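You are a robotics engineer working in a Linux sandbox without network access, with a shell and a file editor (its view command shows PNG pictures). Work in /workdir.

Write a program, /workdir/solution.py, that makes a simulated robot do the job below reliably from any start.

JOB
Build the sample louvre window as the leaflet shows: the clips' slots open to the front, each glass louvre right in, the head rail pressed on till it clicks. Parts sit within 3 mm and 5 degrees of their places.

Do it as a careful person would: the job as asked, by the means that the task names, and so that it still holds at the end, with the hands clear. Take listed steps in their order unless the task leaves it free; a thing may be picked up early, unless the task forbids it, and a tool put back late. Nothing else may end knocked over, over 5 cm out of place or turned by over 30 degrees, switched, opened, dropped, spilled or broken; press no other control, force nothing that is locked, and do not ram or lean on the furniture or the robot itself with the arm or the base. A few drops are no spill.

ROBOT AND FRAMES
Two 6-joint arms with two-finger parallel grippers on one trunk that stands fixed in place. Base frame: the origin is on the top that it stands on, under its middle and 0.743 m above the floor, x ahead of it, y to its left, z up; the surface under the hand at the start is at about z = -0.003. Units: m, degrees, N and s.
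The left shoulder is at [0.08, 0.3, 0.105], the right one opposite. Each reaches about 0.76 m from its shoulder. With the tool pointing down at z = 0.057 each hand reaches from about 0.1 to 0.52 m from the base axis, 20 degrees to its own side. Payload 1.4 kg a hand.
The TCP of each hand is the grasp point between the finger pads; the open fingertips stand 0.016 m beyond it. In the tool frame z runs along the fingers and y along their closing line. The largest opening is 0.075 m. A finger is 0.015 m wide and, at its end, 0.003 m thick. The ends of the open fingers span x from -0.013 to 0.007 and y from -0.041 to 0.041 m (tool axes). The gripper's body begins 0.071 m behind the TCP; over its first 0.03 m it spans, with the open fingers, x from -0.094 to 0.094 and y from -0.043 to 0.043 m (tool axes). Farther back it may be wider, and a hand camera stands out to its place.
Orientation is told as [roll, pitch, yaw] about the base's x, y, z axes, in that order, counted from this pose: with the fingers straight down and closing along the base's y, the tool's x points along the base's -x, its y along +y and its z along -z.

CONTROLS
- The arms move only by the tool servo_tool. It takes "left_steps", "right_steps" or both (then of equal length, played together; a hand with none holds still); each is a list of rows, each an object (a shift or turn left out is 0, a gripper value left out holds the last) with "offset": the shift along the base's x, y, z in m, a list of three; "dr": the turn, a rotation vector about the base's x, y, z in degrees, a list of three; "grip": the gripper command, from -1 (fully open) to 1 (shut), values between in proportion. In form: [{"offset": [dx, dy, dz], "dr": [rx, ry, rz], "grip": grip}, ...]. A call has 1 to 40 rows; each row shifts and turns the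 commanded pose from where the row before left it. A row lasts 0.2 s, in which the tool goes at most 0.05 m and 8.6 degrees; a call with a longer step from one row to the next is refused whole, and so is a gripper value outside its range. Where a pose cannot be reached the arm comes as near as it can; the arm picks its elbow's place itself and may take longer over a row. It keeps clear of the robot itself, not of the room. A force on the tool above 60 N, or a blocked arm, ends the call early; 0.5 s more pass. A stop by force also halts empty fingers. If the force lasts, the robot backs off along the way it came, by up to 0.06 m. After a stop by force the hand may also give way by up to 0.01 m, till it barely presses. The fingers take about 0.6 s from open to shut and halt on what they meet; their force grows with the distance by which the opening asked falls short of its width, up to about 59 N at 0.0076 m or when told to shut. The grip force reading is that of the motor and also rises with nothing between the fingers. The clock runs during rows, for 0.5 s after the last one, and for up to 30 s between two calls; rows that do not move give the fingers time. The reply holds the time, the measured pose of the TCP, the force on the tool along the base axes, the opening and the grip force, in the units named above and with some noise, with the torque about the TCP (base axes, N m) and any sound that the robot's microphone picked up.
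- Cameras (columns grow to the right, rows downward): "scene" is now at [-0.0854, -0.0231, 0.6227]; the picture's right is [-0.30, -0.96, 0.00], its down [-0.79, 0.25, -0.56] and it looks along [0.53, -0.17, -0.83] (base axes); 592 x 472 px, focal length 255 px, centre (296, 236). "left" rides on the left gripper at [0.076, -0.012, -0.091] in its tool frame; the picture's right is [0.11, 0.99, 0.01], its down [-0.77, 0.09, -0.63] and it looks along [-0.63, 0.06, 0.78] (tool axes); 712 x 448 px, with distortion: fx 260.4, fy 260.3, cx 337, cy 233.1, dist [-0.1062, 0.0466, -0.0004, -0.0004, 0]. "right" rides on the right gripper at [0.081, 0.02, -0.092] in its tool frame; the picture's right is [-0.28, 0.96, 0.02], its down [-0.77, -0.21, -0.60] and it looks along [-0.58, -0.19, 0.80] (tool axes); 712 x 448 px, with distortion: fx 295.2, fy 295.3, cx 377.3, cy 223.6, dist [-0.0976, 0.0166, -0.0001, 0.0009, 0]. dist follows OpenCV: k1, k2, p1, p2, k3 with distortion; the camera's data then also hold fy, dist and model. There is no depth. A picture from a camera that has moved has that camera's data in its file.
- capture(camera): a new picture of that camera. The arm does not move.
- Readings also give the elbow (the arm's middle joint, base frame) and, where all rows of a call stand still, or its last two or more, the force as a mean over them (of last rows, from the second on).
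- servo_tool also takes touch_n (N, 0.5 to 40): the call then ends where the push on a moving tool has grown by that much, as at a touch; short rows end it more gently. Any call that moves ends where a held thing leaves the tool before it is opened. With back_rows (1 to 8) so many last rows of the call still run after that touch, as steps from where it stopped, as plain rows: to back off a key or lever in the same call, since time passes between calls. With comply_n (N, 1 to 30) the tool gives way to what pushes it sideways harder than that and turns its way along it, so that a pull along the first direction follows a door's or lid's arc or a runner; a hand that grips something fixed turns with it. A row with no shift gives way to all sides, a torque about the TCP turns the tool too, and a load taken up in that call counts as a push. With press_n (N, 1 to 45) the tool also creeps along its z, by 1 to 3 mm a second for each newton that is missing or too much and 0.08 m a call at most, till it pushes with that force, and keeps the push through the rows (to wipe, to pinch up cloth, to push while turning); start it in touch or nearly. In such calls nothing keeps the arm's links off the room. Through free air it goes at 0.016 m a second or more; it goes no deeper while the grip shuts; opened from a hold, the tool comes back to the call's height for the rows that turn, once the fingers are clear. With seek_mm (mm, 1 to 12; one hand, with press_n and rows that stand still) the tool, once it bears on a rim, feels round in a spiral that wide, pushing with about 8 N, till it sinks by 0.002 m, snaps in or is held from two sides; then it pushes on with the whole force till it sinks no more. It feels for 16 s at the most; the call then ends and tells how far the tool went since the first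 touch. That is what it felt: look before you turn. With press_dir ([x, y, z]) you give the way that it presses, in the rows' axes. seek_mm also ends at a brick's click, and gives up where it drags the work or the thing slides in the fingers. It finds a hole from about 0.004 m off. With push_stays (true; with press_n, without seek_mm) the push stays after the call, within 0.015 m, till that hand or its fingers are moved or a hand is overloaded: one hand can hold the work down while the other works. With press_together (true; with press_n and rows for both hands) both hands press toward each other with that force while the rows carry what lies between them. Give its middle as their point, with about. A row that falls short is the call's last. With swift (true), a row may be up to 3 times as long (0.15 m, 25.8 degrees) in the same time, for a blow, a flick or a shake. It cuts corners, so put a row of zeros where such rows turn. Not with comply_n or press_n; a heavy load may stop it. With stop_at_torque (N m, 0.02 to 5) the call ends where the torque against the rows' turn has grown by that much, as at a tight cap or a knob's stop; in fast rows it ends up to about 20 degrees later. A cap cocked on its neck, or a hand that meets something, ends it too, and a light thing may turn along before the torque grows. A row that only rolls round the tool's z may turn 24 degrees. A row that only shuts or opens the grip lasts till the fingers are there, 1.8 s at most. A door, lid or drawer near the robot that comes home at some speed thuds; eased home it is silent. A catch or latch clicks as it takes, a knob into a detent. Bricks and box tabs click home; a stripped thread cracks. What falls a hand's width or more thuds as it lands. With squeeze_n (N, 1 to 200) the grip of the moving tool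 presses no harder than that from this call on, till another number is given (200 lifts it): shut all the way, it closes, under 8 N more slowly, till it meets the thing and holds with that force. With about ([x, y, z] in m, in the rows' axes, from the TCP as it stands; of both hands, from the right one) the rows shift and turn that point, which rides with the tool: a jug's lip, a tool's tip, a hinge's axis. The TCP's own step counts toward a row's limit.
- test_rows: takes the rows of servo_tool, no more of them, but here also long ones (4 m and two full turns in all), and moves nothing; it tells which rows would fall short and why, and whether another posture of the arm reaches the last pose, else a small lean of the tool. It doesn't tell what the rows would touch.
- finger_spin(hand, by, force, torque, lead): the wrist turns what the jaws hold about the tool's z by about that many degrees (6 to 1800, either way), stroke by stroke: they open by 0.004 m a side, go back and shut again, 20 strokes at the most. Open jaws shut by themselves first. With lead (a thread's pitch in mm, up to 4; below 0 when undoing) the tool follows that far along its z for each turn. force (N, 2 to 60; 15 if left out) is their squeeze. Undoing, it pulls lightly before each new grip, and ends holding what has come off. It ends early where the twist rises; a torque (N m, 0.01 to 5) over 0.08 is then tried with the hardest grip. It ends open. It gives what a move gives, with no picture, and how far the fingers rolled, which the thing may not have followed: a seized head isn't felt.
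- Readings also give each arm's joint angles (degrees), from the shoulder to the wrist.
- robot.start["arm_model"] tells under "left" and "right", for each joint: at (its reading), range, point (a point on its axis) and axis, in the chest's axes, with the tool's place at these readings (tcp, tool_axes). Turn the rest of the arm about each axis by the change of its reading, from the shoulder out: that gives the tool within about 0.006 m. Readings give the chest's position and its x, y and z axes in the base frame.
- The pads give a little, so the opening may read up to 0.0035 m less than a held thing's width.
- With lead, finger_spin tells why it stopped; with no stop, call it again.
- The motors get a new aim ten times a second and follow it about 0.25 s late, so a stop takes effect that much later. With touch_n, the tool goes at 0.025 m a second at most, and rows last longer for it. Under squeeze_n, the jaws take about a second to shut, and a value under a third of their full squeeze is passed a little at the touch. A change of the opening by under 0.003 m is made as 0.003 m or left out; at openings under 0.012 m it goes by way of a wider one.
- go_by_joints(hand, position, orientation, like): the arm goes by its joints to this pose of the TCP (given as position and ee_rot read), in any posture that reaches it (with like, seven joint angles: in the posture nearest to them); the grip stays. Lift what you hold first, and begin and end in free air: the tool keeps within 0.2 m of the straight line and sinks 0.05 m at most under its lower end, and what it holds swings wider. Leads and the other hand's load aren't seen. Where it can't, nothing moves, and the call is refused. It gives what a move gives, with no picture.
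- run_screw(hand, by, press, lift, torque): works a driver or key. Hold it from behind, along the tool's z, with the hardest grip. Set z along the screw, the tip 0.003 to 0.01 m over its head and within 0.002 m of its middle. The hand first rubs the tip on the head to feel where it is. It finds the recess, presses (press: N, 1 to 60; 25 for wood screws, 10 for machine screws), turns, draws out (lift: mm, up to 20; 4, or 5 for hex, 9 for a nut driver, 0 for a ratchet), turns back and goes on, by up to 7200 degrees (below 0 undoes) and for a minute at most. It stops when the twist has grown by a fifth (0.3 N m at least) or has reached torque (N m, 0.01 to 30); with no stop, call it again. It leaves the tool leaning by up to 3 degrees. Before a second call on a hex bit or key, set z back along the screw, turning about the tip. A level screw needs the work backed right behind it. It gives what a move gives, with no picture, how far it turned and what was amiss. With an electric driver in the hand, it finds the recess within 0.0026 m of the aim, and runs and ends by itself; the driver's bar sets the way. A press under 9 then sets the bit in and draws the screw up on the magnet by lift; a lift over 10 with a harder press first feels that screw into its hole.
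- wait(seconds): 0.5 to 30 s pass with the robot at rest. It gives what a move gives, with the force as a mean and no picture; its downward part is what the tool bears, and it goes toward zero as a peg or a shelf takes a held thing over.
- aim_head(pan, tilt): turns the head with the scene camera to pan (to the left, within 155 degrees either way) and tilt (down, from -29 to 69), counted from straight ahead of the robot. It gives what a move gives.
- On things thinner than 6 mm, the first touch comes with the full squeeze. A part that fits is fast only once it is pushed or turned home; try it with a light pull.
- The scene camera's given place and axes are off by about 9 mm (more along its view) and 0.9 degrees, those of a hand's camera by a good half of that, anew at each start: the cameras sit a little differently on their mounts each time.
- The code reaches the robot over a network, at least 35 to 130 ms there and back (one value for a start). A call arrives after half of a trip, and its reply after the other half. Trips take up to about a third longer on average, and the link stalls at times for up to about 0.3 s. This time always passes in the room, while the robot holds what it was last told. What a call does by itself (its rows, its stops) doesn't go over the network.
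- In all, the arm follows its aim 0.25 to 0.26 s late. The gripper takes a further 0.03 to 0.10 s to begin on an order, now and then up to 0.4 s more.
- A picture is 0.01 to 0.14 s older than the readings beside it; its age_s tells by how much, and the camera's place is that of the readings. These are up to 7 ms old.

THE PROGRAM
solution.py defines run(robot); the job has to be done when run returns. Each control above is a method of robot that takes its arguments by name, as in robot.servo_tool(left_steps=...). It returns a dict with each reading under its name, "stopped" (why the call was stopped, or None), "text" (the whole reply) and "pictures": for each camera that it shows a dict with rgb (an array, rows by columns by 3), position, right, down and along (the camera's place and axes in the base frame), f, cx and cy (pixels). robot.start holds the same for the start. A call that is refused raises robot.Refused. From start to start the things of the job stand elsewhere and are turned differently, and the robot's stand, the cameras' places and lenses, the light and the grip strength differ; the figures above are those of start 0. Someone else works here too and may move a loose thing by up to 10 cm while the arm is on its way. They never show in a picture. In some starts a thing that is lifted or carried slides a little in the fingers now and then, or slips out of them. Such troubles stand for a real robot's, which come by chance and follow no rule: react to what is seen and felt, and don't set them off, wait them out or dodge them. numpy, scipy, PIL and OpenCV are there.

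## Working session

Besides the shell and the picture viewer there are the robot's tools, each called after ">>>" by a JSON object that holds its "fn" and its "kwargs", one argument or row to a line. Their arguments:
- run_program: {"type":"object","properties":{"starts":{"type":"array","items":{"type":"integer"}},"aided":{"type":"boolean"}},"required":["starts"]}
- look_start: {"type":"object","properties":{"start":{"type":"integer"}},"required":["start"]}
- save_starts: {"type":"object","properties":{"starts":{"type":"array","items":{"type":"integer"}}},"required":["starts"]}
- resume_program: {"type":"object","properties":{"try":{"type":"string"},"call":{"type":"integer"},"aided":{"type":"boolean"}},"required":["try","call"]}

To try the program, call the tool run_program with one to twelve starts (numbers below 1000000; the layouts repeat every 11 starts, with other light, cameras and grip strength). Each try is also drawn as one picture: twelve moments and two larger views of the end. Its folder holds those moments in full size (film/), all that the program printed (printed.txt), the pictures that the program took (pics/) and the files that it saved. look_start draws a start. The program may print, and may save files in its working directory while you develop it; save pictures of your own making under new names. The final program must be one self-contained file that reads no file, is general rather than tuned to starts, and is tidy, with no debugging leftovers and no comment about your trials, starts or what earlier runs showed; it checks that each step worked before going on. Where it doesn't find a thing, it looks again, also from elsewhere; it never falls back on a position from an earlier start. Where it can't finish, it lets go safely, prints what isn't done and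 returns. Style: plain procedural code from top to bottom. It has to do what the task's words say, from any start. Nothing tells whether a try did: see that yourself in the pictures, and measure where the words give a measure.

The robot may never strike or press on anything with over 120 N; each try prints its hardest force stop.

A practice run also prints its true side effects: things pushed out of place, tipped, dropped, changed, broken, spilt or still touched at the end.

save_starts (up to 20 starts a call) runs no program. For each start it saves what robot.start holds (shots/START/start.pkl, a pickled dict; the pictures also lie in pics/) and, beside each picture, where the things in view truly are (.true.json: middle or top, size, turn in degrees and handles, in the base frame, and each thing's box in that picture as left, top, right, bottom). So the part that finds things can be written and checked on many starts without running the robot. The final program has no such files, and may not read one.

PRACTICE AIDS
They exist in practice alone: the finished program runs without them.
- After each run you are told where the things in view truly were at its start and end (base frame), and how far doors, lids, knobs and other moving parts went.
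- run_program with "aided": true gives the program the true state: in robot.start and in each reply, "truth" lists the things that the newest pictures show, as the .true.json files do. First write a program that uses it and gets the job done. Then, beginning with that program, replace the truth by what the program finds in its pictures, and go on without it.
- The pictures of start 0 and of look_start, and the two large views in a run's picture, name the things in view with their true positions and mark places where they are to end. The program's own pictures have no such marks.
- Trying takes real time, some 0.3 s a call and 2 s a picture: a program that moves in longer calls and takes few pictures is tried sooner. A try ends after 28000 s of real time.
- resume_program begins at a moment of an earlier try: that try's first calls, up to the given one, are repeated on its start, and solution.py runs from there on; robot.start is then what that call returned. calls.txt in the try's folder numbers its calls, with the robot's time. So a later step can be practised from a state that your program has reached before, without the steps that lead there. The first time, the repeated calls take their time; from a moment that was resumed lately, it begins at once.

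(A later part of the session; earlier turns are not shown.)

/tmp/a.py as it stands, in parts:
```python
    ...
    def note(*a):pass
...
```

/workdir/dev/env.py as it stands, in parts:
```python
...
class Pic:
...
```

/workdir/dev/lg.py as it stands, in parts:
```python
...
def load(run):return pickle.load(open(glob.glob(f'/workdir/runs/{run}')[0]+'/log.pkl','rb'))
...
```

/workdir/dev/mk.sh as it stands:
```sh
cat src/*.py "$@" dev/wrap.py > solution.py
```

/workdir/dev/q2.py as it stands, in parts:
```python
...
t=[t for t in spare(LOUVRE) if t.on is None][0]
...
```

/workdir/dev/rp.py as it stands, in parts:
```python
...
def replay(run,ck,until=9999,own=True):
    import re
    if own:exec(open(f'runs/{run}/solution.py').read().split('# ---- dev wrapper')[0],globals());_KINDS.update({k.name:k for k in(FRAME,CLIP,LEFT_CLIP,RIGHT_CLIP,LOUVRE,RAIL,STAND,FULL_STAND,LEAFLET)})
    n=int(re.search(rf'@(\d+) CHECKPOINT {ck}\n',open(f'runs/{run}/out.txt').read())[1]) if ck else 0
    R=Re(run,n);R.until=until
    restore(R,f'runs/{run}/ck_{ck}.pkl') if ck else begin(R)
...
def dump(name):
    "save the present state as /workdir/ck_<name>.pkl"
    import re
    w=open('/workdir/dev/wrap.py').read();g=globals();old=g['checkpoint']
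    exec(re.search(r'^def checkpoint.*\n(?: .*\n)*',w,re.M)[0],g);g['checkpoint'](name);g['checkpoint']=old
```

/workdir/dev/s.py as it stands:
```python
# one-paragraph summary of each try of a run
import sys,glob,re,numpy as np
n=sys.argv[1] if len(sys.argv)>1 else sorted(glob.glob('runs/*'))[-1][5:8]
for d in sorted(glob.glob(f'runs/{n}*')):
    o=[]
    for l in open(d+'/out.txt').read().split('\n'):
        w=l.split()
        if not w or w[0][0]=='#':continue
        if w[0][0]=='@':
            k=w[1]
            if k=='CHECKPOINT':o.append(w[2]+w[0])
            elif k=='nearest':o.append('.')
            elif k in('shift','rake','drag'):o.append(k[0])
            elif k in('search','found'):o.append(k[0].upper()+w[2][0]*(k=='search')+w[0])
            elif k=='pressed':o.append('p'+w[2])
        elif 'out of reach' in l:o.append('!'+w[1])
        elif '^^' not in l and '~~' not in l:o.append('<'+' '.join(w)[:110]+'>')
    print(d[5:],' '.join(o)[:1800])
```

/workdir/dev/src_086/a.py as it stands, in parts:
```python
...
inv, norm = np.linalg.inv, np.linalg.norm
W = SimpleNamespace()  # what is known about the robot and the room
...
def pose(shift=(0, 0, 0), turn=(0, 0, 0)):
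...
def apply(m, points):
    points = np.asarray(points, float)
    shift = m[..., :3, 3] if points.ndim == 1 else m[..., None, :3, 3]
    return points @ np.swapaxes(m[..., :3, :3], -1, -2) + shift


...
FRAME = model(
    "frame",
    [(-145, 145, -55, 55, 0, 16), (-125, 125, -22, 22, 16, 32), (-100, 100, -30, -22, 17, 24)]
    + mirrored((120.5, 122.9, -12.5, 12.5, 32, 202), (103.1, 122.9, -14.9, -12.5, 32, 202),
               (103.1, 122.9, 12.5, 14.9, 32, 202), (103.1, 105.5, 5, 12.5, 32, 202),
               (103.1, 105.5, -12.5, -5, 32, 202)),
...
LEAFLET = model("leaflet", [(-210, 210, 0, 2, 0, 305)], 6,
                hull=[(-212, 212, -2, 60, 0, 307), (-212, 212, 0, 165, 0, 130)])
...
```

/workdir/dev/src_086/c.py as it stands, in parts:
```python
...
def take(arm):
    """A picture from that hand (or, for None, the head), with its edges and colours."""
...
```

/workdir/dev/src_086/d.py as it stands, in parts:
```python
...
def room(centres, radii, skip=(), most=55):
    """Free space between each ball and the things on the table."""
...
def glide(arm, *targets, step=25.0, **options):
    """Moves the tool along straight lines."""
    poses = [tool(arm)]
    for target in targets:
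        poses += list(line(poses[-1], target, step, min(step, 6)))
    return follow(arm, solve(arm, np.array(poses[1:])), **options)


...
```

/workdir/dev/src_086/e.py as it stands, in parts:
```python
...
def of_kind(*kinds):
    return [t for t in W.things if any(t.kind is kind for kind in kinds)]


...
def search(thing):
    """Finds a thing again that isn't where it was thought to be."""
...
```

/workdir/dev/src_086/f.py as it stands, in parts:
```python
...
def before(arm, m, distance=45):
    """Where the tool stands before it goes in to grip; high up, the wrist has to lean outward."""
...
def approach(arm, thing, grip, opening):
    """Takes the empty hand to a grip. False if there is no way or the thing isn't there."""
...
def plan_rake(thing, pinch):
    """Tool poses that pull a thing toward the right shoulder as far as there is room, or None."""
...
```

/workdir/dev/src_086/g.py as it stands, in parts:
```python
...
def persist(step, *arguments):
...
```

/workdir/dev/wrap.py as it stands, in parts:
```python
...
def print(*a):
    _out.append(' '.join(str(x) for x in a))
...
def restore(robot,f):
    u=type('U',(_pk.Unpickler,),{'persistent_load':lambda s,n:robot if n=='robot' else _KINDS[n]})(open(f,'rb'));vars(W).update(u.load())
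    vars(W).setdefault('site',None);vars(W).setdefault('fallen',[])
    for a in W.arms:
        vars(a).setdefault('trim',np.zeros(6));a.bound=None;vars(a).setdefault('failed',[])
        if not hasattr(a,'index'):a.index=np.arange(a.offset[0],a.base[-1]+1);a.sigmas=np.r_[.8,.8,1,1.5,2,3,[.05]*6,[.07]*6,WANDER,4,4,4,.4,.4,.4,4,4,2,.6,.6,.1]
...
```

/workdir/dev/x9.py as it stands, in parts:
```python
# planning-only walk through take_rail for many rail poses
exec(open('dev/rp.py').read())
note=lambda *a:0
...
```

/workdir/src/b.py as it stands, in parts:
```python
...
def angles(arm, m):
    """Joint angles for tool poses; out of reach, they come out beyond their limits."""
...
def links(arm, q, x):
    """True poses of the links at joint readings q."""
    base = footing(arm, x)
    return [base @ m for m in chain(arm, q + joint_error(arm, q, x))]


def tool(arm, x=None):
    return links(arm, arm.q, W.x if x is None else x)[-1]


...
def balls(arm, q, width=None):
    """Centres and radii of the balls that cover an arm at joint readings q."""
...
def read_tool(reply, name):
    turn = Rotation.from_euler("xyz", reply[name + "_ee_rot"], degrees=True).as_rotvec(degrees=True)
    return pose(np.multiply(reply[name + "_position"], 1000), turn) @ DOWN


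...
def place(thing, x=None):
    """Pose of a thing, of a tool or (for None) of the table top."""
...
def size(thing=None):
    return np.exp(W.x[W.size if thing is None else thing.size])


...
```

>>> {"fn": "run_program", "kwargs": {
  "starts": [173,174,175,176,177,178,179,180,181,182,183]
}}

```text
start 173: the program ran to its end; ended at 1179 s after 611 calls; force stops 0; side effects: none; picture: runs/086_start173/film.png
truly, at the start (base frame, m): louvre frame middle [0.423, -0.032, 0.093], turned -107.0 degrees; left blade clip middle [0.493, -0.299, 0.016], turned 116.0 degrees; right blade clip middle [0.112, -0.078, 0.016], turned 112.0 degrees; glass louvre middle [0.257, 0.225, 0.038], turned 126.0 degrees; left blade clip middle [0.336, 0.094, 0.016], turned -19.0 degrees; right blade clip middle [0.575, -0.398, 0.016], turned -39.0 degrees; glass louvre middle [0.228, 0.204, 0.038], turned 126.0 degrees; left blade clip middle [0.129, 0.109, 0.016], turned -28.0 degrees; right blade clip middle [0.176, -0.123, 0.016], turned -159.0 degrees; glass louvre middle [0.198, 0.183, 0.038], turned 126.0 degrees; left blade clip middle [0.612, -0.275, 0.016], turned 152.0 degrees; right blade clip middle [0.523, -0.243, 0.016], turned -29.0 degrees; glass louvre middle [0.169, 0.162, 0.038], turned 126.0 degrees; head rail middle [0.712, -0.199, 0.009], turned 121.0 degrees; blade stand middle [0.213, 0.194, 0.009], turned 126.0 degrees; leaflet middle [0.449, -0.53, 0.122], turned 142.0 degrees
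truly, at the end (base frame, m): louvre frame middle [0.385, -0.153, 0.093], turned -154.0 degrees; left blade clip middle [0.473, -0.11, 0.084], turned -154.0 degrees; right blade clip middle [0.297, -0.196, 0.084], turned -154.0 degrees; glass louvre middle [0.38, -0.14, 0.052], turned -154.0 degrees; left blade clip middle [0.473, -0.11, 0.122], turned -154.0 degrees; right blade clip middle [0.297, -0.196, 0.16], turned -156.0 degrees; glass louvre middle [0.38, -0.14, 0.089], turned -154.0 degrees; left blade clip middle [0.473, -0.11, 0.046], turned -154.0 degrees; right blade clip middle [0.297, -0.196, 0.046], turned -155.0 degrees; glass louvre middle [0.379, -0.14, 0.127], turned -154.0 degrees; left blade clip middle [0.473, -0.11, 0.16], turned -153.0 degrees; right blade clip middle [0.297, -0.196, 0.122], turned -155.0 degrees; glass louvre middle [0.379, -0.14, 0.165], turned -154.0 degrees; head rail middle [0.385, -0.153, 0.192], turned -154.0 degrees; blade stand middle [0.213, 0.194, 0.009], turned 126.0 degrees; leaflet middle [0.449, -0.53, 0.122], turned 142.0 degrees

start 174: the program ran to its end; ended at 1198 s after 600 calls; force stops 0; side effects: none; picture: runs/086_start174/film.png
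truly, at the start (base frame, m): louvre frame middle [0.399, -0.141, 0.087], turned 71.0 degrees; left blade clip middle [0.586, -0.157, 0.012], turned 168.0 degrees; right blade clip middle [0.209, -0.006, 0.012], turned 146.0 degrees; glass louvre middle [0.274, 0.23, 0.034], turned 144.0 degrees; left blade clip middle [0.149, 0.048, 0.012], turned 148.0 degrees; right blade clip middle [0.772, -0.285, 0.012], turned 159.0 degrees; glass louvre middle [0.253, 0.201, 0.034], turned 144.0 degrees; left blade clip middle [0.224, -0.122, 0.012], turned 132.0 degrees; right blade clip middle [0.672, -0.31, 0.012], turned 130.0 degrees; glass louvre middle [0.232, 0.173, 0.034], turned 144.0 degrees; left blade clip middle [0.325, -0.032, 0.012], turned 135.0 degrees; right blade clip middle [0.556, -0.361, 0.012], turned 145.0 degrees; glass louvre middle [0.212, 0.144, 0.034], turned 144.0 degrees; head rail middle [0.711, -0.089, 0.006], turned 158.0 degrees; leaflet middle [0.453, -0.487, 0.123], turned 143.0 degrees; blade stand middle [0.243, 0.187, 0.006], turned 144.0 degrees
truly, at the end (base frame, m): louvre frame middle [0.355, -0.134, 0.087], turned -149.0 degrees; left blade clip middle [0.437, -0.085, 0.152], turned -148.0 degrees; right blade clip middle [0.274, -0.183, 0.079], turned -150.0 degrees; glass louvre middle [0.348, -0.122, 0.157], turned 31.0 degrees; left blade clip middle [0.437, -0.085, 0.115], turned -148.0 degrees; right blade clip middle [0.274, -0.184, 0.152], turned -149.0 degrees; glass louvre middle [0.349, -0.122, 0.121], turned 31.0 degrees; left blade clip middle [0.437, -0.084, 0.042], turned -149.0 degrees; right blade clip middle [0.274, -0.183, 0.115], turned -150.0 degrees; glass louvre middle [0.349, -0.122, 0.047],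 turned -149.0 degrees; left blade clip middle [0.437, -0.085, 0.079], turned -148.0 degrees; right blade clip middle [0.274, -0.183, 0.042], turned -149.0 degrees; glass louvre middle [0.349, -0.122, 0.084], turned 31.0 degrees; head rail middle [0.355, -0.134, 0.184], turned 31.0 degrees; blade stand middle [0.242, 0.187, 0.006], turned 144.0 degrees; leaflet middle [0.453, -0.487, 0.123], turned 143.0 degrees

start 175: the program ran to its end; ended at 2480 s after 1077 calls; force stops 0; side effects: none; picture: runs/086_start175/film.png
truly, at the start (base frame, m): louvre frame middle [0.426, -0.134, 0.099], turned 63.0 degrees; left blade clip middle [0.666, -0.35, 0.016], turned -27.0 degrees; right blade clip middle [0.703, -0.272, 0.016], turned -43.0 degrees; glass louvre middle [0.374, 0.205, 0.039], turned 157.0 degrees; left blade clip middle [0.243, 0.011, 0.016], turned -24.0 degrees; right blade clip middle [0.178, 0.122, 0.016], turned 0.0 degrees; glass louvre middle [0.359, 0.169, 0.039], turned 157.0 degrees; left blade clip middle [0.064, -0.09, 0.016], turned 166.0 degrees; right blade clip middle [0.626, -0.221, 0.016], turned 28.0 degrees; glass louvre middle [0.343, 0.133, 0.039], turned 157.0 degrees; left blade clip middle [0.249, -0.111, 0.016], turned -171.0 degrees; right blade clip middle [0.565, -0.303, 0.016], turned 152.0 degrees; glass louvre middle [0.328, 0.097, 0.039], turned 157.0 degrees; head rail middle [0.751, -0.153, 0.008], turned 112.0 degrees; blade stand middle [0.351, 0.151, 0.009], turned 157.0 degrees; leaflet middle [0.568, -0.527, 0.127], turned 134.0 degrees
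truly, at the end (base frame, m): louvre frame middle [0.368, -0.143, 0.099], turned -154.0 degrees; left blade clip middle [0.464, -0.097, 0.171], turned -154.0 degrees; right blade clip middle [0.272, -0.189, 0.171], turned -154.0 degrees; glass louvre middle [0.363, -0.129, 0.177], turned -154.0 degrees; left blade clip middle [0.464, -0.097, 0.13], turned -154.0 degrees; right blade clip middle [0.273, -0.189, 0.089], turned -154.0 degrees; glass louvre middle [0.362, -0.129, 0.136], turned -154.0 degrees; left blade clip middle [0.464, -0.097, 0.089], turned -154.0 degrees; right blade clip middle [0.273, -0.189, 0.13], turned -156.0 degrees; glass louvre middle [0.362, -0.129, 0.095], turned -154.0 degrees; left blade clip middle [0.463, -0.098, 0.048], turned -153.0 degrees; right blade clip middle [0.273, -0.189, 0.048], turned -155.0 degrees; glass louvre middle [0.361, -0.13, 0.054], turned -154.0 degrees; head rail middle [0.368, -0.143, 0.206], turned -154.0 degrees; blade stand middle [0.351, 0.151, 0.009], turned 157.0 degrees

start 176: the program ran to its end; ended at 1023 s after 536 calls; force stops 0; side effects: none; picture: runs/086_start176/film.png
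truly, at the start (base frame, m): louvre frame middle [0.33, -0.171, 0.094], turned -152.0 degrees; left blade clip middle [0.518, -0.406, 0.016], turned -76.0 degrees; right blade clip middle [0.069, -0.081, 0.016], turned 124.0 degrees; glass louvre middle [0.33, 0.125, 0.038], turned 129.0 degrees; left blade clip middle [0.12, -0.133, 0.016], turned 130.0 degrees; right blade clip middle [0.395, -0.431, 0.016], turned -87.0 degrees; glass louvre middle [0.301, 0.102, 0.038], turned 129.0 degrees; left blade clip middle [0.107, 0.095, 0.016], turned -42.0 degrees; right blade clip middle [0.165, -0.047, 0.016], turned -6.0 degrees; glass louvre middle [0.273, 0.079, 0.038], turned 129.0 degrees; left blade clip middle [0.415, -0.51, 0.016], turned 135.0 degrees; right blade clip middle [0.367, -0.327, 0.016], turned 93.0 degrees; glass louvre middle [0.245, 0.056, 0.038], turned 129.0 degrees; head rail middle [0.605, -0.337, 0.009], turned 111.0 degrees; blade stand middle [0.287, 0.09, 0.009], turned 129.0 degrees; leaflet middle [0.264, -0.601, 0.129], turned 128.0 degrees
truly, at the end (base frame, m): louvre frame middle [0.374, -0.147, 0.094], turned -154.0 degrees; left blade clip middle [0.463, -0.103, 0.161], turned -154.0 degrees; right blade clip middle [0.285, -0.191, 0.085], turned -154.0 degrees; glass louvre middle [0.368, -0.135, 0.052], turned -154.0 degrees; left blade clip middle [0.463, -0.103, 0.123], turned -153.0 degrees; right blade clip middle [0.285, -0.192, 0.161], turned -155.0 degrees; glass louvre middle [0.369, -0.134, 0.09], turned -154.0 degrees; left blade clip middle [0.463, -0.103, 0.046], turned -153.0 degrees; right blade clip middle [0.285, -0.192, 0.123], turned -154.0 degrees; glass louvre middle [0.369, -0.134, 0.128],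 turned -153.0 degrees; left blade clip middle [0.463, -0.103, 0.085], turned -154.0 degrees; right blade clip middle [0.285, -0.192, 0.046], turned -154.0 degrees; glass louvre middle [0.369, -0.134, 0.167], turned -153.0 degrees; head rail middle [0.374, -0.147, 0.194], turned -154.0 degrees; blade stand middle [0.287, 0.09, 0.009], turned 129.0 degrees; leaflet middle [0.264, -0.601, 0.129], turned 128.0 degrees

start 177: the program ran to its end; ended at 1346 s after 692 calls; force stops 0; side effects: none; picture: runs/086_start177/film.png
truly, at the start (base frame, m): louvre frame middle [0.349, -0.213, 0.093], turned 141.0 degrees; left blade clip middle [0.62, -0.27, 0.017], turned 45.0 degrees; right blade clip middle [0.699, -0.33, 0.017], turned -64.0 degrees; glass louvre middle [0.239, 0.205, 0.039], turned 141.0 degrees; left blade clip middle [0.352, 0.044, 0.017], turned -70.0 degrees; right blade clip middle [0.211, 0.011, 0.017], turned 125.0 degrees; glass louvre middle [0.217, 0.177, 0.039], turned 141.0 degrees; left blade clip middle [0.541, -0.288, 0.017], turned -176.0 degrees; right blade clip middle [0.205, -0.112, 0.017], turned 156.0 degrees; glass louvre middle [0.195, 0.15, 0.039], turned 141.0 degrees; left blade clip middle [0.105, -0.019, 0.017], turned 157.0 degrees; right blade clip middle [0.627, -0.396, 0.017], turned 139.0 degrees; glass louvre middle [0.173, 0.122, 0.039], turned 141.0 degrees; head rail middle [0.737, -0.149, 0.01], turned -73.0 degrees; blade stand middle [0.206, 0.163, 0.011], turned 141.0 degrees; leaflet middle [0.493, -0.552, 0.142], turned 141.0 degrees
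truly, at the end (base frame, m): louvre frame middle [0.356, -0.127, 0.093], turned -151.0 degrees; left blade clip middle [0.44, -0.08, 0.158], turned -151.0 degrees; right blade clip middle [0.272, -0.174, 0.158], turned -150.0 degrees; glass louvre middle [0.35, -0.115, 0.089], turned -151.0 degrees; left blade clip middle [0.439, -0.08, 0.121], turned -150.0 degrees; right blade clip middle [0.273, -0.174, 0.121], turned -152.0 degrees; glass louvre middle [0.35, -0.115, 0.052], turned -150.0 degrees; left blade clip middle [0.44, -0.08, 0.047], turned -150.0 degrees; right blade clip middle [0.273, -0.174, 0.084], turned -151.0 degrees; glass louvre middle [0.35, -0.115, 0.126], turned -150.0 degrees; left blade clip middle [0.44, -0.08, 0.084], turned -150.0 degrees; right blade clip middle [0.273, -0.174, 0.047], turned -151.0 degrees; glass louvre middle [0.35, -0.114, 0.163], turned -151.0 degrees; head rail middle [0.356, -0.127, 0.19], turned 30.0 degrees; blade stand middle [0.206, 0.163, 0.011], turned 141.0 degrees; leaflet middle [0.493, -0.552, 0.142], turned 141.0 degrees

start 178: the program ran to its end; ended at 1082 s after 583 calls; force stops 0; side effects: none; picture: runs/086_start178/film.png
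truly, at the start (base frame, m): louvre frame middle [0.31, -0.101, 0.092], turned -129.0 degrees; left blade clip middle [0.571, -0.282, 0.017], turned 13.0 degrees; right blade clip middle [0.197, 0.025, 0.017], turned -53.0 degrees; glass louvre middle [0.305, 0.206, 0.038], turned 124.0 degrees; left blade clip middle [0.63, -0.231, 0.017], turned 149.0 degrees; right blade clip middle [0.568, -0.392, 0.017], turned 120.0 degrees; glass louvre middle [0.276, 0.186, 0.038], turned 124.0 degrees; left blade clip middle [0.073, 0.11, 0.017], turned 137.0 degrees; right blade clip middle [0.452, -0.237, 0.017], turned -34.0 degrees; glass louvre middle [0.247, 0.167, 0.038], turned 124.0 degrees; left blade clip middle [0.094, -0.119, 0.017], turned -121.0 degrees; right blade clip middle [0.128, 0.022, 0.017], turned 159.0 degrees; glass louvre middle [0.218, 0.147, 0.038], turned 124.0 degrees; head rail middle [0.647, -0.128, 0.01], turned 154.0 degrees; blade stand middle [0.262, 0.177, 0.01], turned 124.0 degrees; leaflet middle [0.524, -0.554, 0.121], turned 150.0 degrees
truly, at the end (base frame, m): louvre frame middle [0.329, -0.119, 0.092], turned -146.0 degrees; left blade clip middle [0.408, -0.066, 0.12], turned -145.0 degrees; right blade clip middle [0.25, -0.173, 0.12], turned -146.0 degrees; glass louvre middle [0.322, -0.108, 0.162], turned 34.0 degrees; left blade clip middle [0.408, -0.066, 0.156], turned -146.0 degrees; right blade clip middle [0.251, -0.173, 0.046], turned -146.0 degrees; glass louvre middle [0.321, -0.108, 0.125], turned 34.0 degrees; left blade clip middle [0.408, -0.066, 0.083], turned -145.0 degrees; right blade clip middle [0.251, -0.173, 0.156], turned -147.0 degrees; glass louvre middle [0.322, -0.108, 0.088], turned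 34.0 degrees; left blade clip middle [0.408, -0.066, 0.046], turned -145.0 degrees; right blade clip middle [0.251, -0.173, 0.083], turned -147.0 degrees; glass louvre middle [0.322, -0.108, 0.051], turned 34.0 degrees; head rail middle [0.329, -0.119, 0.188], turned -146.0 degrees; blade stand middle [0.262, 0.176, 0.01], turned 124.0 degrees; leaflet middle [0.524, -0.554, 0.121], turned 150.0 degrees

start 179: the program ran to its end; ended at 1554 s after 748 calls; force stops 0; side effects: none; picture: runs/086_start179/film.png
truly, at the start (base frame, m): louvre frame middle [0.484, -0.154, 0.101], turned 48.0 degrees; left blade clip middle [0.679, -0.245, 0.013], turned 29.0 degrees; right blade clip middle [0.696, -0.39, 0.013], turned 84.0 degrees; glass louvre middle [0.367, 0.176, 0.038], turned 149.0 degrees; left blade clip middle [0.363, -0.044, 0.013], turned -173.0 degrees; right blade clip middle [0.603, -0.192, 0.013], turned -36.0 degrees; glass louvre middle [0.346, 0.141, 0.038], turned 149.0 degrees; left blade clip middle [0.115, -0.09, 0.013], turned 148.0 degrees; right blade clip middle [0.225, -0.051, 0.013], turned 123.0 degrees; glass louvre middle [0.324, 0.106, 0.038], turned 149.0 degrees; left blade clip middle [0.166, 0.038, 0.013], turned 21.0 degrees; right blade clip middle [0.567, -0.297, 0.013], turned 10.0 degrees; glass louvre middle [0.303, 0.071, 0.038], turned 149.0 degrees; head rail middle [0.743, -0.197, 0.006], turned 145.0 degrees; blade stand middle [0.335, 0.123, 0.006], turned 149.0 degrees; leaflet middle [0.531, -0.508, 0.116], turned 156.0 degrees
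truly, at the end (base frame, m): louvre frame middle [0.357, -0.159, 0.101], turned -154.0 degrees; left blade clip middle [0.458, -0.111, 0.177], turned -154.0 degrees; right blade clip middle [0.257, -0.208, 0.177], turned -155.0 degrees; glass louvre middle [0.352, -0.145, 0.183], turned -154.0 degrees; left blade clip middle [0.457, -0.111, 0.048], turned -153.0 degrees; right blade clip middle [0.257, -0.208, 0.134], turned -154.0 degrees; glass louvre middle [0.351, -0.144, 0.14], turned -154.0 degrees; left blade clip middle [0.458, -0.111, 0.091], turned -154.0 degrees; right blade clip middle [0.257, -0.208, 0.091], turned -154.0 degrees; glass louvre middle [0.351, -0.145, 0.097], turned -154.0 degrees; left blade clip middle [0.458, -0.111, 0.134], turned -154.0 degrees; right blade clip middle [0.257, -0.208, 0.048], turned -154.0 degrees; glass louvre middle [0.351, -0.145, 0.054], turned -154.0 degrees; head rail middle [0.357, -0.159, 0.214], turned -154.0 degrees; blade stand middle [0.335, 0.123, 0.006], turned 149.0 degrees; leaflet middle [0.531, -0.508, 0.116], turned 156.0 degrees

start 180: the program ran to its end; ended at 1060 s after 566 calls; force stops 0; side effects: none; picture: runs/086_start180/film.png
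truly, at the start (base frame, m): louvre frame middle [0.426, -0.136, 0.106], turned -148.0 degrees; left blade clip middle [0.116, -0.092, 0.02], turned -83.0 degrees; right blade clip middle [0.424, -0.289, 0.02], turned 97.0 degrees; glass louvre middle [0.33, 0.216, 0.045], turned 124.0 degrees; left blade clip middle [0.198, 0.036, 0.02], turned -73.0 degrees; right blade clip middle [0.489, -0.412, 0.02], turned -38.0 degrees; glass louvre middle [0.297, 0.193, 0.045], turned 124.0 degrees; left blade clip middle [0.238, -0.051, 0.02], turned -46.0 degrees; right blade clip middle [0.584, -0.377, 0.02], turned -58.0 degrees; glass louvre middle [0.264, 0.17, 0.045], turned 124.0 degrees; left blade clip middle [0.366, -0.002, 0.02], turned 127.0 degrees; right blade clip middle [0.544, -0.475, 0.02], turned -73.0 degrees; glass louvre middle [0.23, 0.147, 0.045], turned 124.0 degrees; head rail middle [0.661, -0.315, 0.012], turned 97.0 degrees; blade stand middle [0.28, 0.181, 0.013], turned 124.0 degrees; leaflet middle [0.378, -0.553, 0.131], turned 125.0 degrees
truly, at the end (base frame, m): louvre frame middle [0.36, -0.162, 0.106], turned -154.0 degrees; left blade clip middle [0.46, -0.115, 0.096], turned -154.0 degrees; right blade clip middle [0.262, -0.21, 0.054], turned -155.0 degrees; glass louvre middle [0.354, -0.148, 0.187], turned -154.0 degrees; left blade clip middle [0.46, -0.115, 0.054], turned -154.0 degrees; right blade clip middle [0.262, -0.21, 0.096], turned -155.0 degrees; glass louvre middle [0.354, -0.148, 0.145], turned -154.0 degrees; left blade clip middle [0.46, -0.115, 0.139], turned -154.0 degrees; right blade clip middle [0.262, -0.21, 0.181], turned -156.0 degrees; glass louvre middle [0.354, -0.148, 0.102], turned -154.0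 degrees; left blade clip middle [0.459, -0.115, 0.181], turned -154.0 degrees; right blade clip middle [0.262, -0.21, 0.139], turned -156.0 degrees; glass louvre middle [0.355, -0.148, 0.06], turned -154.0 degrees; head rail middle [0.36, -0.162, 0.217], turned 26.0 degrees; blade stand middle [0.28, 0.181, 0.013], turned 124.0 degrees; leaflet middle [0.378, -0.553, 0.131], turned 125.0 degrees

start 181: the program ran to its end; ended at 1144 s after 590 calls; force stops 0; side effects: none; picture: runs/086_start181/film.png
truly, at the start (base frame, m): louvre frame middle [0.34, -0.15, 0.085], turned 165.0 degrees; left blade clip middle [0.572, -0.242, 0.009], turned 176.0 degrees; right blade clip middle [0.659, -0.22, 0.009], turned -13.0 degrees; glass louvre middle [0.339, 0.203, 0.031], turned 130.0 degrees; left blade clip middle [0.189, 0.036, 0.009], turned 6.0 degrees; right blade clip middle [0.145, 0.106, 0.009], turned 147.0 degrees; glass louvre middle [0.312, 0.18, 0.031], turned 130.0 degrees; left blade clip middle [0.677, -0.297, 0.009], turned -71.0 degrees; right blade clip middle [0.514, -0.371, 0.009], turned -67.0 degrees; glass louvre middle [0.285, 0.157, 0.031], turned 130.0 degrees; left blade clip middle [0.122, -0.087, 0.009], turned -59.0 degrees; right blade clip middle [0.133, -0.028, 0.009], turned 90.0 degrees; glass louvre middle [0.258, 0.135, 0.031], turned 130.0 degrees; head rail middle [0.682, -0.065, 0.003], turned 153.0 degrees; blade stand middle [0.298, 0.169, 0.003], turned 130.0 degrees; leaflet middle [0.446, -0.549, 0.118], turned 143.0 degrees
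truly, at the end (base frame, m): louvre frame middle [0.353, -0.142, 0.085], turned -149.0 degrees; left blade clip middle [0.435, -0.093, 0.039], turned -149.0 degrees; right blade clip middle [0.271, -0.192, 0.15], turned -150.0 degrees; glass louvre middle [0.347, -0.13, 0.155], turned -149.0 degrees; left blade clip middle [0.435, -0.093, 0.113], turned -149.0 degrees; right blade clip middle [0.27, -0.191, 0.076], turned -149.0 degrees; glass louvre middle [0.347, -0.13, 0.118], turned -149.0 degrees; left blade clip middle [0.435, -0.093, 0.15], turned -149.0 degrees; right blade clip middle [0.27, -0.192, 0.113], turned -150.0 degrees; glass louvre middle [0.346, -0.13, 0.081], turned -149.0 degrees; left blade clip middle [0.435, -0.093, 0.076], turned -149.0 degrees; right blade clip middle [0.27, -0.192, 0.039], turned -149.0 degrees; glass louvre middle [0.347, -0.13, 0.044], turned -149.0 degrees; head rail middle [0.353, -0.142, 0.182], turned 31.0 degrees; blade stand middle [0.298, 0.169, 0.003], turned 130.0 degrees; leaflet middle [0.446, -0.549, 0.118], turned 143.0 degrees

start 182: the program ran to its end; ended at 1099 s after 569 calls; force stops 0; side effects: none; picture: runs/086_start182/film.png
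truly, at the start (base frame, m): louvre frame middle [0.376, -0.174, 0.092], turned -161.0 degrees; left blade clip middle [0.561, -0.319, 0.013], turned 125.0 degrees; right blade clip middle [0.23, -0.11, 0.013], turned 132.0 degrees; glass louvre middle [0.323, 0.215, 0.036], turned 136.0 degrees; left blade clip middle [0.145, -0.129, 0.013], turned -83.0 degrees; right blade clip middle [0.488, -0.472, 0.013], turned 99.0 degrees; glass louvre middle [0.297, 0.188, 0.036], turned 136.0 degrees; left blade clip middle [0.127, -0.046, 0.013], turned -104.0 degrees; right blade clip middle [0.623, -0.405, 0.013], turned -46.0 degrees; glass louvre middle [0.271, 0.161, 0.036], turned 136.0 degrees; left blade clip middle [0.223, 0.024, 0.013], turned 152.0 degrees; right blade clip middle [0.479, -0.405, 0.013], turned -46.0 degrees; glass louvre middle [0.245, 0.135, 0.036], turned 136.0 degrees; head rail middle [0.663, -0.294, 0.006], turned 120.0 degrees; leaflet middle [0.378, -0.605, 0.124], turned 135.0 degrees; blade stand middle [0.284, 0.175, 0.006], turned 136.0 degrees
truly, at the end (base frame, m): louvre frame middle [0.347, -0.159, 0.092], turned -151.0 degrees; left blade clip middle [0.435, -0.11, 0.044], turned -150.0 degrees; right blade clip middle [0.26, -0.208, 0.083], turned -152.0 degrees; glass louvre middle [0.34, -0.146, 0.166], turned 29.0 degrees; left blade clip middle [0.435, -0.11, 0.083], turned -150.0 degrees; right blade clip middle [0.259, -0.208, 0.044], turned -151.0 degrees; glass louvre middle [0.34, -0.146, 0.127], turned 29.0 degrees; left blade clip middle [0.435, -0.11, 0.161], turned -151.0 degrees; right blade clip middle [0.26, -0.208, 0.161], turned -151.0 degrees; glass louvre middle [0.34, -0.147, 0.089], turned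 29.0 degrees; left blade clip middle [0.435, -0.11, 0.122], turned -150.0 degrees; right blade clip middle [0.26, -0.208, 0.122], turned -152.0 degrees; glass louvre middle [0.34, -0.147, 0.05], turned 29.0 degrees; head rail middle [0.347, -0.159, 0.194], turned 29.0 degrees; blade stand middle [0.284, 0.175, 0.006], turned 136.0 degrees; leaflet middle [0.378, -0.605, 0.124], turned 135.0 degrees

start 183: the program ran to its end; ended at 1132 s after 604 calls; force stops 0; side effects: none; picture: runs/086_start183/film.png
truly, at the start (base frame, m): louvre frame middle [0.442, -0.13, 0.108], turned -134.0 degrees; left blade clip middle [0.526, -0.267, 0.021], turned 68.0 degrees; right blade clip middle [0.267, -0.16, 0.021], turned 174.0 degrees; glass louvre middle [0.308, 0.221, 0.046], turned 141.0 degrees; left blade clip middle [0.657, -0.392, 0.021], turned 129.0 degrees; right blade clip middle [0.548, -0.378, 0.021], turned -124.0 degrees; glass louvre middle [0.282, 0.189, 0.046], turned 141.0 degrees; left blade clip middle [0.348, -0.082, 0.021], turned -56.0 degrees; right blade clip middle [0.598, -0.311, 0.021], turned -42.0 degrees; glass louvre middle [0.256, 0.158, 0.046], turned 141.0 degrees; left blade clip middle [0.265, 0.017, 0.021], turned -48.0 degrees; right blade clip middle [0.174, -0.023, 0.021], turned 135.0 degrees; glass louvre middle [0.231, 0.126, 0.046], turned 141.0 degrees; head rail middle [0.71, -0.16, 0.013], turned 177.0 degrees; blade stand middle [0.269, 0.174, 0.014], turned 141.0 degrees; leaflet middle [0.415, -0.509, 0.128], turned 133.0 degrees
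truly, at the end (base frame, m): louvre frame middle [0.344, -0.14, 0.108], turned -150.0 degrees; left blade clip middle [0.44, -0.085, 0.184], turned -150.0 degrees; right blade clip middle [0.248, -0.196, 0.055], turned -150.0 degrees; glass louvre middle [0.337, -0.126, 0.19], turned -150.0 degrees; left blade clip middle [0.44, -0.085, 0.098], turned -150.0 degrees; right blade clip middle [0.248, -0.196, 0.141], turned -150.0 degrees; glass louvre middle [0.337, -0.126, 0.147], turned -150.0 degrees; left blade clip middle [0.44, -0.085, 0.055], turned -150.0 degrees; right blade clip middle [0.248, -0.196, 0.184], turned -151.0 degrees; glass louvre middle [0.337, -0.126, 0.104], turned -150.0 degrees; left blade clip middle [0.44, -0.085, 0.141], turned -150.0 degrees; right blade clip middle [0.248, -0.196, 0.098], turned -151.0 degrees; glass louvre middle [0.337, -0.126, 0.061], turned -150.0 degrees; head rail middle [0.344, -0.14, 0.221], turned -150.0 degrees; blade stand middle [0.269, 0.173, 0.014], turned 141.0 degrees; leaflet middle [0.415, -0.509, 0.128], turned 133.0 degrees
```

```bash
cd /workdir && rm -rf dev/src_086 && cp -r src dev/src_086 && python dev/s.py 086 | sed 's/ [LRG][0-2]@[0-9]*//g; s/ \. / /g; s/<cpu[^>]*>//; s/<The window is built.>/OK/; s/; the commanded[^>]*//g' | cut -c1-1500
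```

```text
086_start173 survey@47 d Sf@68 F@75 frame@76 s . s s <!! 266 ['thud']> s s . s L3@460 s R3@503 G3@537 r Sh@545 F@551 r Sh@560 F@566 p12 <!! 602 ['snap']> p20 OK 
086_start174 survey@46 s s d Sf@101 F@108 d Sf@128 F@135 frame@136 . . . s Sl@315 F@319 s s . s L3@476 r Sr@486 F@489 R3@517 G3@546 s <!! 587 ['snap']> p12 OK 
086_start175 survey@48 s d Sf@78 F@82 d Sf@102 F@113 d Sf@134 F@137 d Sf@158 F@165 frame@166 . s s . s s s . s s L3@566 r Sr@574 F@578 s R3@628 G3@656 r Sh@665 F@668 r Sh@676 F@679 r Sh@687 F@690 r Sh@700 F@704 r Sh@714 F@718 r Sh@727 F@731 r Sh@741 F@745 r Sh@754 F@758 r Sh@767 F@771 r Sh@779 F@783 r Sh@791 F@795 r Sh@803 F@807 <Trying again: can't get hold of a head rail> Sf@809 F@816 Sh@816 F@820 r Sh@832 F@836 r Sh@844 F@848 r Sh@858 F@862 r Sh@871 F@875 r Sh@883 F@887 r Sh@895 F@899 r Sh@907 F@911 r Sh@921 F@925 r Sh@933 F@937 r Sh@945 F@949 <Trying again: the hand did not get to the head rail> Sf@965 F@972 . p12 <!! 1068 ['snap']> p8 OK 
086_start176 survey@38 d Sf@54 F@61 frame@62 . . s . s s . s L3@419 s R3@458 G3@487 p12 <!! 527 ['snap']> p24 OK 
086_start177 survey@64 s d Sf@101 F@108 frame@109 . . s . s s . <Trying again: the louvre does not go right in> Sf@455 F@470 s s L3@551 s R3@595 G3@624 r Sh@634 F@638 <!! 663 ['snap']> p12 Sf@680 F@687 OK 
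086_start178 survey@34 d Sf@50 F@57 frame@58 s <Trying again: the left clip or the frame is out of place> Sf@87 F@90 d Sf@116 F@123 . s . s . . L3@448 s R3@491 G3@520 s p12 <!! 574 ['snap']> p32 OK 
086_start179 survey@59 s s d Sf@104 F@108 s d Sf@143 F@150 d Sf@172 F@179 d Sf@201 F@208 frame@209 . <!! 266 ['thud']> s s . s <!! 420 ['stopped in row 6 (right hand): the held thing left the tool> <Trying again: the left clip slipped out of the fingers> Sf@422 F@429 Sl@429 F@435 s s . s s L3@604 s s R3@657 G3@685 r Sh@695 F@699 p12 <!! 739 ['snap']> p28 OK 
086_start180 survey@44 d Sf@61 F@65 frame@66 . <!! 122 ['thud']> s s . s s . s L3@426 s R3@467 G3@497 r <afresh right [-0.08 -3.18 7.47 -3.97 -0.2 -0.14]> Sh@508 F@512 p12 <!! 557 ['snap']> p40 OK 
086_start181 survey@36 d Sf@52 F@56 d Sf@76 F@83 frame@84 s . s . s s . s Sl@416 F@420 s L3@462 s R3@503 G3@531 s p12 <!! 581 ['snap']> p8 OK 
086_start182 survey@43 s d Sf@74 F@81 frame@82 . . . . s <!! 358 ['stopped in row 6 (left hand): the held thing left the tool> <Trying again: the louvre slipped out of the fingers> Sf@360 F@367 Sl@367 F@372 s L3@441 s R3@482 G3@512 r Sh@520 F@524 p12 <!! 557 ['snap']> p8 OK 
086_start183 survey@59 s s d Sf@106 F@110 frame@111 . . s . s s . s L3@472 s R3@515 G3@543 s <!! 547 ['the right upper arm leant on something, up to 7 N']> <!! 548 ['the right upper arm leant on something, up to 7 N']> <!! 549 ['the right upper arm leant on something, up to 5 N']> <!! 550 ['the right upper arm leant on something, up to 4 N']> p12 <!! 595 ['snap']> p8 OK 
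```

```bash
cd /workdir && sed -n '/CHECKPOINT G3/,$p' runs/086_start175/out.txt | grep 'rake\|found\|Trying\|hand_over\|picked' | sed 's/head rail//; s/\([0-9]\)\.[0-9]*/\1/g; s/  */ /g' | awk '/rake/{printf "%s",$0;next}{print}' | cut -c1-150; sed -n '/CHECKPOINT G3/,/@560/p' runs/086_start183/out.txt | grep -v '^   #' | cut -c1-110; python - <<'E'
import sys;sys.path.insert(0,'dev');import lg,numpy as np
for run,I in('086_start183',(546,547,548,549)),('064_start81',(489,490)):
  L=lg.load(run)
  for i in I:
    n,k,r=L[i]
    if n!='capture':print(i,np.round(np.array(r['right_position'])*1e3),r['right_joint angles'],np.round(np.array(r['right_elbow'])*1e3))
E
```

```text
 @656 rake False [ 749 -153 11] 14 [-96 -21 20] [ 3 78 32 -0 99 61] @668 found [ 749 -156 11] [ 0 -0 111]
 @668 rake False [ 749 -156 11] 14 [-95 -21 20] [ 3 76 35 -2 99 61] @679 found [ 734 -160 15] [-34 -48 101]
 @679 rake False [ 734 -160 15] 14 [-100 -34 4] [-2 76 31 5 75 51] @690 found [ 723 -163 16] [-58 -84 84]
 @690 rake False [ 723 -163 16] 14 [-100 -24 -17] [-2 73 33 8 75 51] @704 found [ 692 -173 11] [103 147 -0]
 @704 rake False [ 692 -173 11] 14 [-100 21 -19] [-2 71 30 26 76 48] @718 found [ 690 -176 11] [-103 -146 -0]
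 @718 rake False [ 690 -176 11] 14 [-100 21 -19] [-2 70 33 25 76 48 ] @731 found [ 688 -175 11] [-105 -146 -0 ]
 @731 rake False [ 688 -175 11] 14 [-99 21 -19] [-3 68 37 23 76 48] @745 found [ 684 -175 11] [107 144 -0 ]
 @745 rake False [ 684 -175 11] 14 [-99 22 -19] [-3 70 31 29 77 48] @758 found [ 682 -178 11] [-108 -143 -0]
 @758 rake False [ 682 -178 11] 14 [-99 22 -19] [-3 68 35 28 76 48] @771 found [ 679 -177 11 ] [-109 -142 -0 ]
 @771 rake False [ 679 -177 11 ] 14 [-98 22 -19] [ 0 68 30 31 79 -9] @783 found [ 676 -178 10] [-111 -141 -0]
 @783 rake False [ 676 -178 10] 14 [-98 23 -20 ] [-3 68 33 33 77 47] @795 found [ 674 -176 10] [-112 -140 0 ]
 @795 rake False [ 674 -176 10] 11 [-97 23 -21] [ 4 64 39 33 82 -67] @807 found [ 671 -177 10] [-113 -139 -0 ]
Trying again: can't get hold of a 
 @816 found [ 365 -144 101] [ 0 0 -153]
 @820 found [ 670 -176 10] [-114 -139 0 ]
 @822 rake False [ 670 -176 10] 14 [-101 22 -18] [-7 68 38 24 56 33 ] @836 found [ 667 -175 10] [-115 -137 0 ]
 @836 rake False [ 667 -175 10] 14 [-96 23 -20] [ 0 63 38 32 80 -9] @848 found [ 663 -176 10] [-117 -136 -0]
 @848 rake False [ 663 -176 10] 14 [-95 23 -21] [ 0 66 31 39 80 -10 ] @862 found [ 657 -176 10] [-120 -133 -0 ]
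 @862 rake False [ 657 -176 10] 14 [-94 24 -21] [ 3 62 37 39 82 -38] @875 found [ 653 -176 10 ] [122 131 -0]
 @875 rake False [ 653 -176 10 ] 14 [-93 24 -22] [ 2 65 30 47 82 -38] @887 found [ 648 -178 10] [-125 -129 -0]
 @887 rake False [ 648 -178 10] 14 [-92 24 -22] [ 0 65 31 47 81 -10] @899 found [ 644 -177 10] [-127 -127 -0]
 @899 rake False [ 644 -177 10] 14 [-92 24 -22] [ 1 61 38 43 81 -10 ] @911 found [ 639 -177 10] [129 124 0 ]
 @911 rake False [ 639 -177 10] 11 [-91 24 -22] [ 0 63 32 50 81 -11] @925 found [ 634 -176 10] [131 122 -0 ]
 @925 rake False [ 634 -176 10] 12 [-89 25 -22] [ 3 61 36 51 82 -39 ] @937 found [ 628 -177 10] [134 120 -0]
 @937 rake False [ 628 -177 10] 12 [-88 24 -22] [ 1 60 37 51 81 -10] @949 found [ 608 -173 10] [143 108 -0]
 @954 picked 36 [0 0 2 0 0 0]
 @960 hand_over right [418 17 350] [ 40 -14 140 -51 118 87] [-41 -16 127 -40 44 -69] 26
Trying again: the hand did not get to the 
 @972 found [ 365 -146 101] [ 0 -0 -154]
 @986 picked 36 [0 0 1 0 0 0]
 @991 hand_over right [411 -15 347] [ 13 -15 113 -3 64 74] [-57 -12 125 -33 42 83] 61
 @1008 hand_over left [261 -29 349] [-86 -16 142 -68 39 -82] [21 -6 86 54 30 42 ] 46
  @543 CHECKPOINT G3
  @543 shift head rail 92 right [ 701.08 -167.43   15.99] [ 560. -280.] 180.0
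  !! 547 ['the right upper arm leant on something, up to 7 N']
  !! 548 ['the right upper arm leant on something, up to 7 N']
  !! 549 ['the right upper arm leant on something, up to 5 N']
  @549 picked head rail 37.900000000000006 [-0.12  0.97 -0.71  0.08 -0.09  0.08]
  !! 550 ['the right upper arm leant on something, up to 4 N']
  @551 grip [ 1.39 -0.21 -1.    0.22 -0.56 -0.29]
  @565 picked head rail 38.199999999999996 [ 0.54 -0.28  1.67  0.14 -0.16 -0.14]
  @567 grip [-2.   -0.2  -1.09  0.06 -0.6   0.3 ]
  @577 nearest [ 0.53 -0.82  0.39 -0.01  0.05 -0.19]
  @580 proud head rail [ 1.18 -1.02 -5.45  0.21  0.98 -0.32]
  @583 pressed 12 [ 0.6  0.9 10. ] [-2.74 -0.92 -4.86 -0.45  1.02  0.12]
  @588 seated head rail [-0.14 -0.12  0.24  0.03  0.02 -0.28]
  @588 own 214 0.91
  !! 595 ['snap']
  @595 pressed 8 [1.  1.  5.5] [-1.42 -0.6  -0.22 -0.06  0.14 -0.05]
  @601 seated head rail [ 0.19 -0.17  1.09 -0.02 -0.03  0.26]
  @601 own 253 0.94
The window is built.
cpu 160 real 1703 calls 605
547 [ 649. -151.   41.] [17.6, 44.7, 0.0, 75.2, 8.8, 106.1, 14.2] [ 256. -238.  293.]
548 [ 650. -156.   41.] [17.0, 44.9, 0.0, 74.8, 9.1, 105.8, 14.1] [ 257. -240.  292.]
549 [ 650. -156.   42.] [17.1, 45.0, 0.0, 74.4, 9.6, 105.8, 14.0] [ 257. -239.  292.]
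489 [ 539. -461.   42.] [-16.2, 51.1, 0.0, 49.6, 66.5, 109.1, 52.7] [ 276. -363.  271.]
490 [ 540. -460.   80.] [-16.1, 54.4, 0.0, 34.7, 78.3, 109.0, 53.2] [ 286. -365.  259.]
```

```bash
cd /workdir && cat > dev/x5.py <<'E'
exec(open('dev/rp.py').read())
import re
rows=[]
for r in sorted(glob.glob('runs/08[026]_*'))+['runs/064_start81']:
    L=lg.load(r[5:]);cks=[(int(a),b) for a,b in re.findall(r'@(\d+) CHECKPOINT (\w+)',open(r+'/out.txt').read())][2:]
    for (n,ck),n2 in zip(cks,[c[0] for c in cks[1:]]+[cks[-1][0]+20]):
        restore(Pic(),f'{r}/ck_{ck}.pkl');a=W.right
        P=np.vstack([apply(place(t),t.kind.points*size(t)) for t in of_kind(FRAME,LEAFLET)]);nf=len(FRAME.points)
        for i in range(n+1,n2):
            if L[i][0]!='servo_tool' or 'right_steps' not in L[i][1]:continue
            q=angles(a,read_tool(L[i][2],'right'));c,rad=balls(a,q);g=room(c[2:9],rad[2:9]).min();le=any('leant' in k for k in L[i][2])
            if g<16 or le:
                p=apply(inv(links(a,q,W.x)[1]),P);d=np.where((p[:,2]>0)&(p[:,2]<280),norm(p[:,:2],axis=1),999);j=d.argmin()
                rows.append((round(g),r[5:],i,le,'F' if j<nf else 'L',p[j].round()))
seen=set()
for x in sorted(rows,key=lambda x:x[0]):
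    k=(x[1],x[2]//12,x[3])
    if k not in seen and (len(seen)<22 or x[3]):seen.add(k);print(*x)
E
python dev/x5.py
cat > dev/x6.py <<'E'
exec(open('dev/rp.py').read())
replay('086_start175','G3',until=704);note=lambda *a:0
_rake=rake
def rake(t):
    if len(W.robot.log)-1==704:dump('back');raise End
    return _rake(t)
try:persist(fit_rail)
except End:print(len(W.robot.log)-1)
E
python dev/x6.py; ls ck_back.pkl
cat > dev/t5.py <<'E'


def run(robot):
    restore(robot, '/workdir/ck_back.pkl')
    arm, thing = W.right, W.rail
    for dip in (14, 21):
        way = inv(place(thing)) @ plan_rake(thing, False)
        approach(arm, thing, way[0], 0)
        way = place(thing) @ way
        for part in (way[:1], pose(-Z * dip) @ way[:1], pose(-Z * dip) @ way[1:3], pose(-Z * dip) @ way[3:6]):
            glide(arm, *part, step=8)
            take(arm)
            note(dip, apply(inv(place(None)) @ part[-1], 15 * Z), apply(inv(place(None)) @ tool(arm), 15 * Z), tool(arm)[2, :3], arm.force)
        glide(arm, pose(Z * 12) @ way[5], before(arm, way[5]), step=15)
        search(thing)
E
sh dev/mk.sh dev/t5.py
```

```text
6 080_start158 342 False L [ 20. -49. 210.]
6 082_start172 521 False F [ 35.  27. 186.]
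7 086_start183 547 True F [ 38.  25. 195.]
8 086_start177 642 False F [ 30.  44. 210.]
9 086_start179 690 False F [ 23.  45. 198.]
9 086_start180 318 False L [ 21. -50. 204.]
12 080_start157 695 False F [  6.  52. 176.]
12 080_start157 696 False F [  6.  53. 176.]
12 064_start81 490 True L [ 22. -52. 203.]
14 080_start150 522 False F [ 36.  39. 183.]
14 086_start178 524 False F [ 59.   2. 214.]
15 064_start81 487 False L [ 23. -56. 205.]
16 080_start150 334 False L [ 25. -56. 204.]
16 080_start152 365 False L [ 36. -66. 234.]
16 080_start156 517 False F [ 60.   4. 213.]
704
ck_back.pkl
```

>>> {"fn": "resume_program", "kwargs": {
  "try": "086_start175",
  "call": 704
}}

```text
start 175: the program ran to its end; ended at 1511 s after 39 calls; force stops 0; side effects: none; picture: runs/087_start175/film.png
truly, at the start (base frame, m): louvre frame middle [0.426, -0.134, 0.099], turned 63.0 degrees; left blade clip middle [0.666, -0.35, 0.016], turned -27.0 degrees; right blade clip middle [0.703, -0.272, 0.016], turned -43.0 degrees; glass louvre middle [0.374, 0.205, 0.039], turned 157.0 degrees; left blade clip middle [0.243, 0.011, 0.016], turned -24.0 degrees; right blade clip middle [0.178, 0.122, 0.016], turned 0.0 degrees; glass louvre middle [0.359, 0.169, 0.039], turned 157.0 degrees; left blade clip middle [0.064, -0.09, 0.016], turned 166.0 degrees; right blade clip middle [0.626, -0.221, 0.016], turned 28.0 degrees; glass louvre middle [0.343, 0.133, 0.039], turned 157.0 degrees; left blade clip middle [0.249, -0.111, 0.016], turned -171.0 degrees; right blade clip middle [0.565, -0.303, 0.016], turned 152.0 degrees; glass louvre middle [0.328, 0.097, 0.039], turned 157.0 degrees; head rail middle [0.751, -0.153, 0.008], turned 112.0 degrees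; blade stand middle [0.351, 0.151, 0.009], turned 157.0 degrees; leaflet middle [0.568, -0.527, 0.127], turned 134.0 degrees
truly, at the end (base frame, m):
```

```bash
cd /workdir && grep -v 'cands\|^   #' runs/087_start175/out.txt | cut -c1-140; grep '^   #' runs/087_start175/out.txt | tr -s ' \n' ' '; ls runs/087_start175/pics | grep png | sort -n | tail -18 | tr '\n' ' '
```

```text
  @7 14 [ 759.21 -259.95   26.1 ] [ 759.87 -260.28   30.27] [-0.4   0.69 -0.6 ] [ 5.1  0.3 -0.3]
  @9 14 [ 759.21 -259.95   12.1 ] [ 760.15 -259.03   15.75] [-0.4   0.69 -0.6 ] [ 2.8 -0.2  0.9]
  @11 14 [ 729.27 -258.14   12.1 ] [ 736.28 -258.3    21.  ] [-0.42  0.71 -0.57] [ 6.8 -0.2 -0.4]
  @13 14 [ 684.35 -255.43   12.09] [ 685.67 -253.98    8.44] [-0.4   0.69 -0.61] [-1.8 -1.  -2.3]
  @14 search head rail [ 692.68 -175.4    11.02]
  @22 found [ 690.81 -175.44   11.02] [104.23 146.75  -0.  ]
  @28 21 [ 756.44 -260.79   26.08] [ 756.95 -258.97   27.25] [-0.4   0.69 -0.6 ] [-5.6  0.7 -0.1]
  @30 21 [ 756.44 -260.79    5.08] [ 759.25 -260.18   11.1 ] [-0.41  0.7  -0.59] [2.4 0.  1.4]
  @32 21 [ 726.51 -258.83    5.08] [ 737.75 -260.23   19.07] [-0.42  0.71 -0.56] [ 5.6 -0.7  0.6]
  @34 21 [ 681.6  -255.9     5.07] [ 693.91 -256.42   20.74] [-0.42  0.72 -0.56] [ 3.  -0.8  1.1]
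  @35 search head rail [ 690.93 -175.69   11.01]
  @39 found [ 686.84 -176.47   10.99] [106.51 145.1   -0.  ]
cpu 44 real 101 calls 40
 #3 r head ra92 m0.67 n198 s4 #15 l frame80 m0.58 n25 s2 #16 r head ra92 m0.61 n188 s3 #20 r frame80 m0.66 n203 s2 #20 r head ra92 m0.67 n343 s2 #22 r frame80 m0.66 n56 s0 #22 r head ra92 m0.66 n382 s0 #25 r head ra92 m0.69 n199 s3 #36 l frame80 m0.53 n30 s0 #37 r head ra92 m0.63 n186 s3 #39 r frame80 m0.63 n70 s0 #39 r head ra92 m0.67 n349 s0 765_right.png 769_right.png 771_right.png 773_right.png 775_right.png 777_left.png 778_right.png 780_right.png 782_right.png 784_right.png 787_right.png 790_right.png 792_right.png 794_right.png 796_right.png 798_left.png 799_right.png 801_right.png 
```

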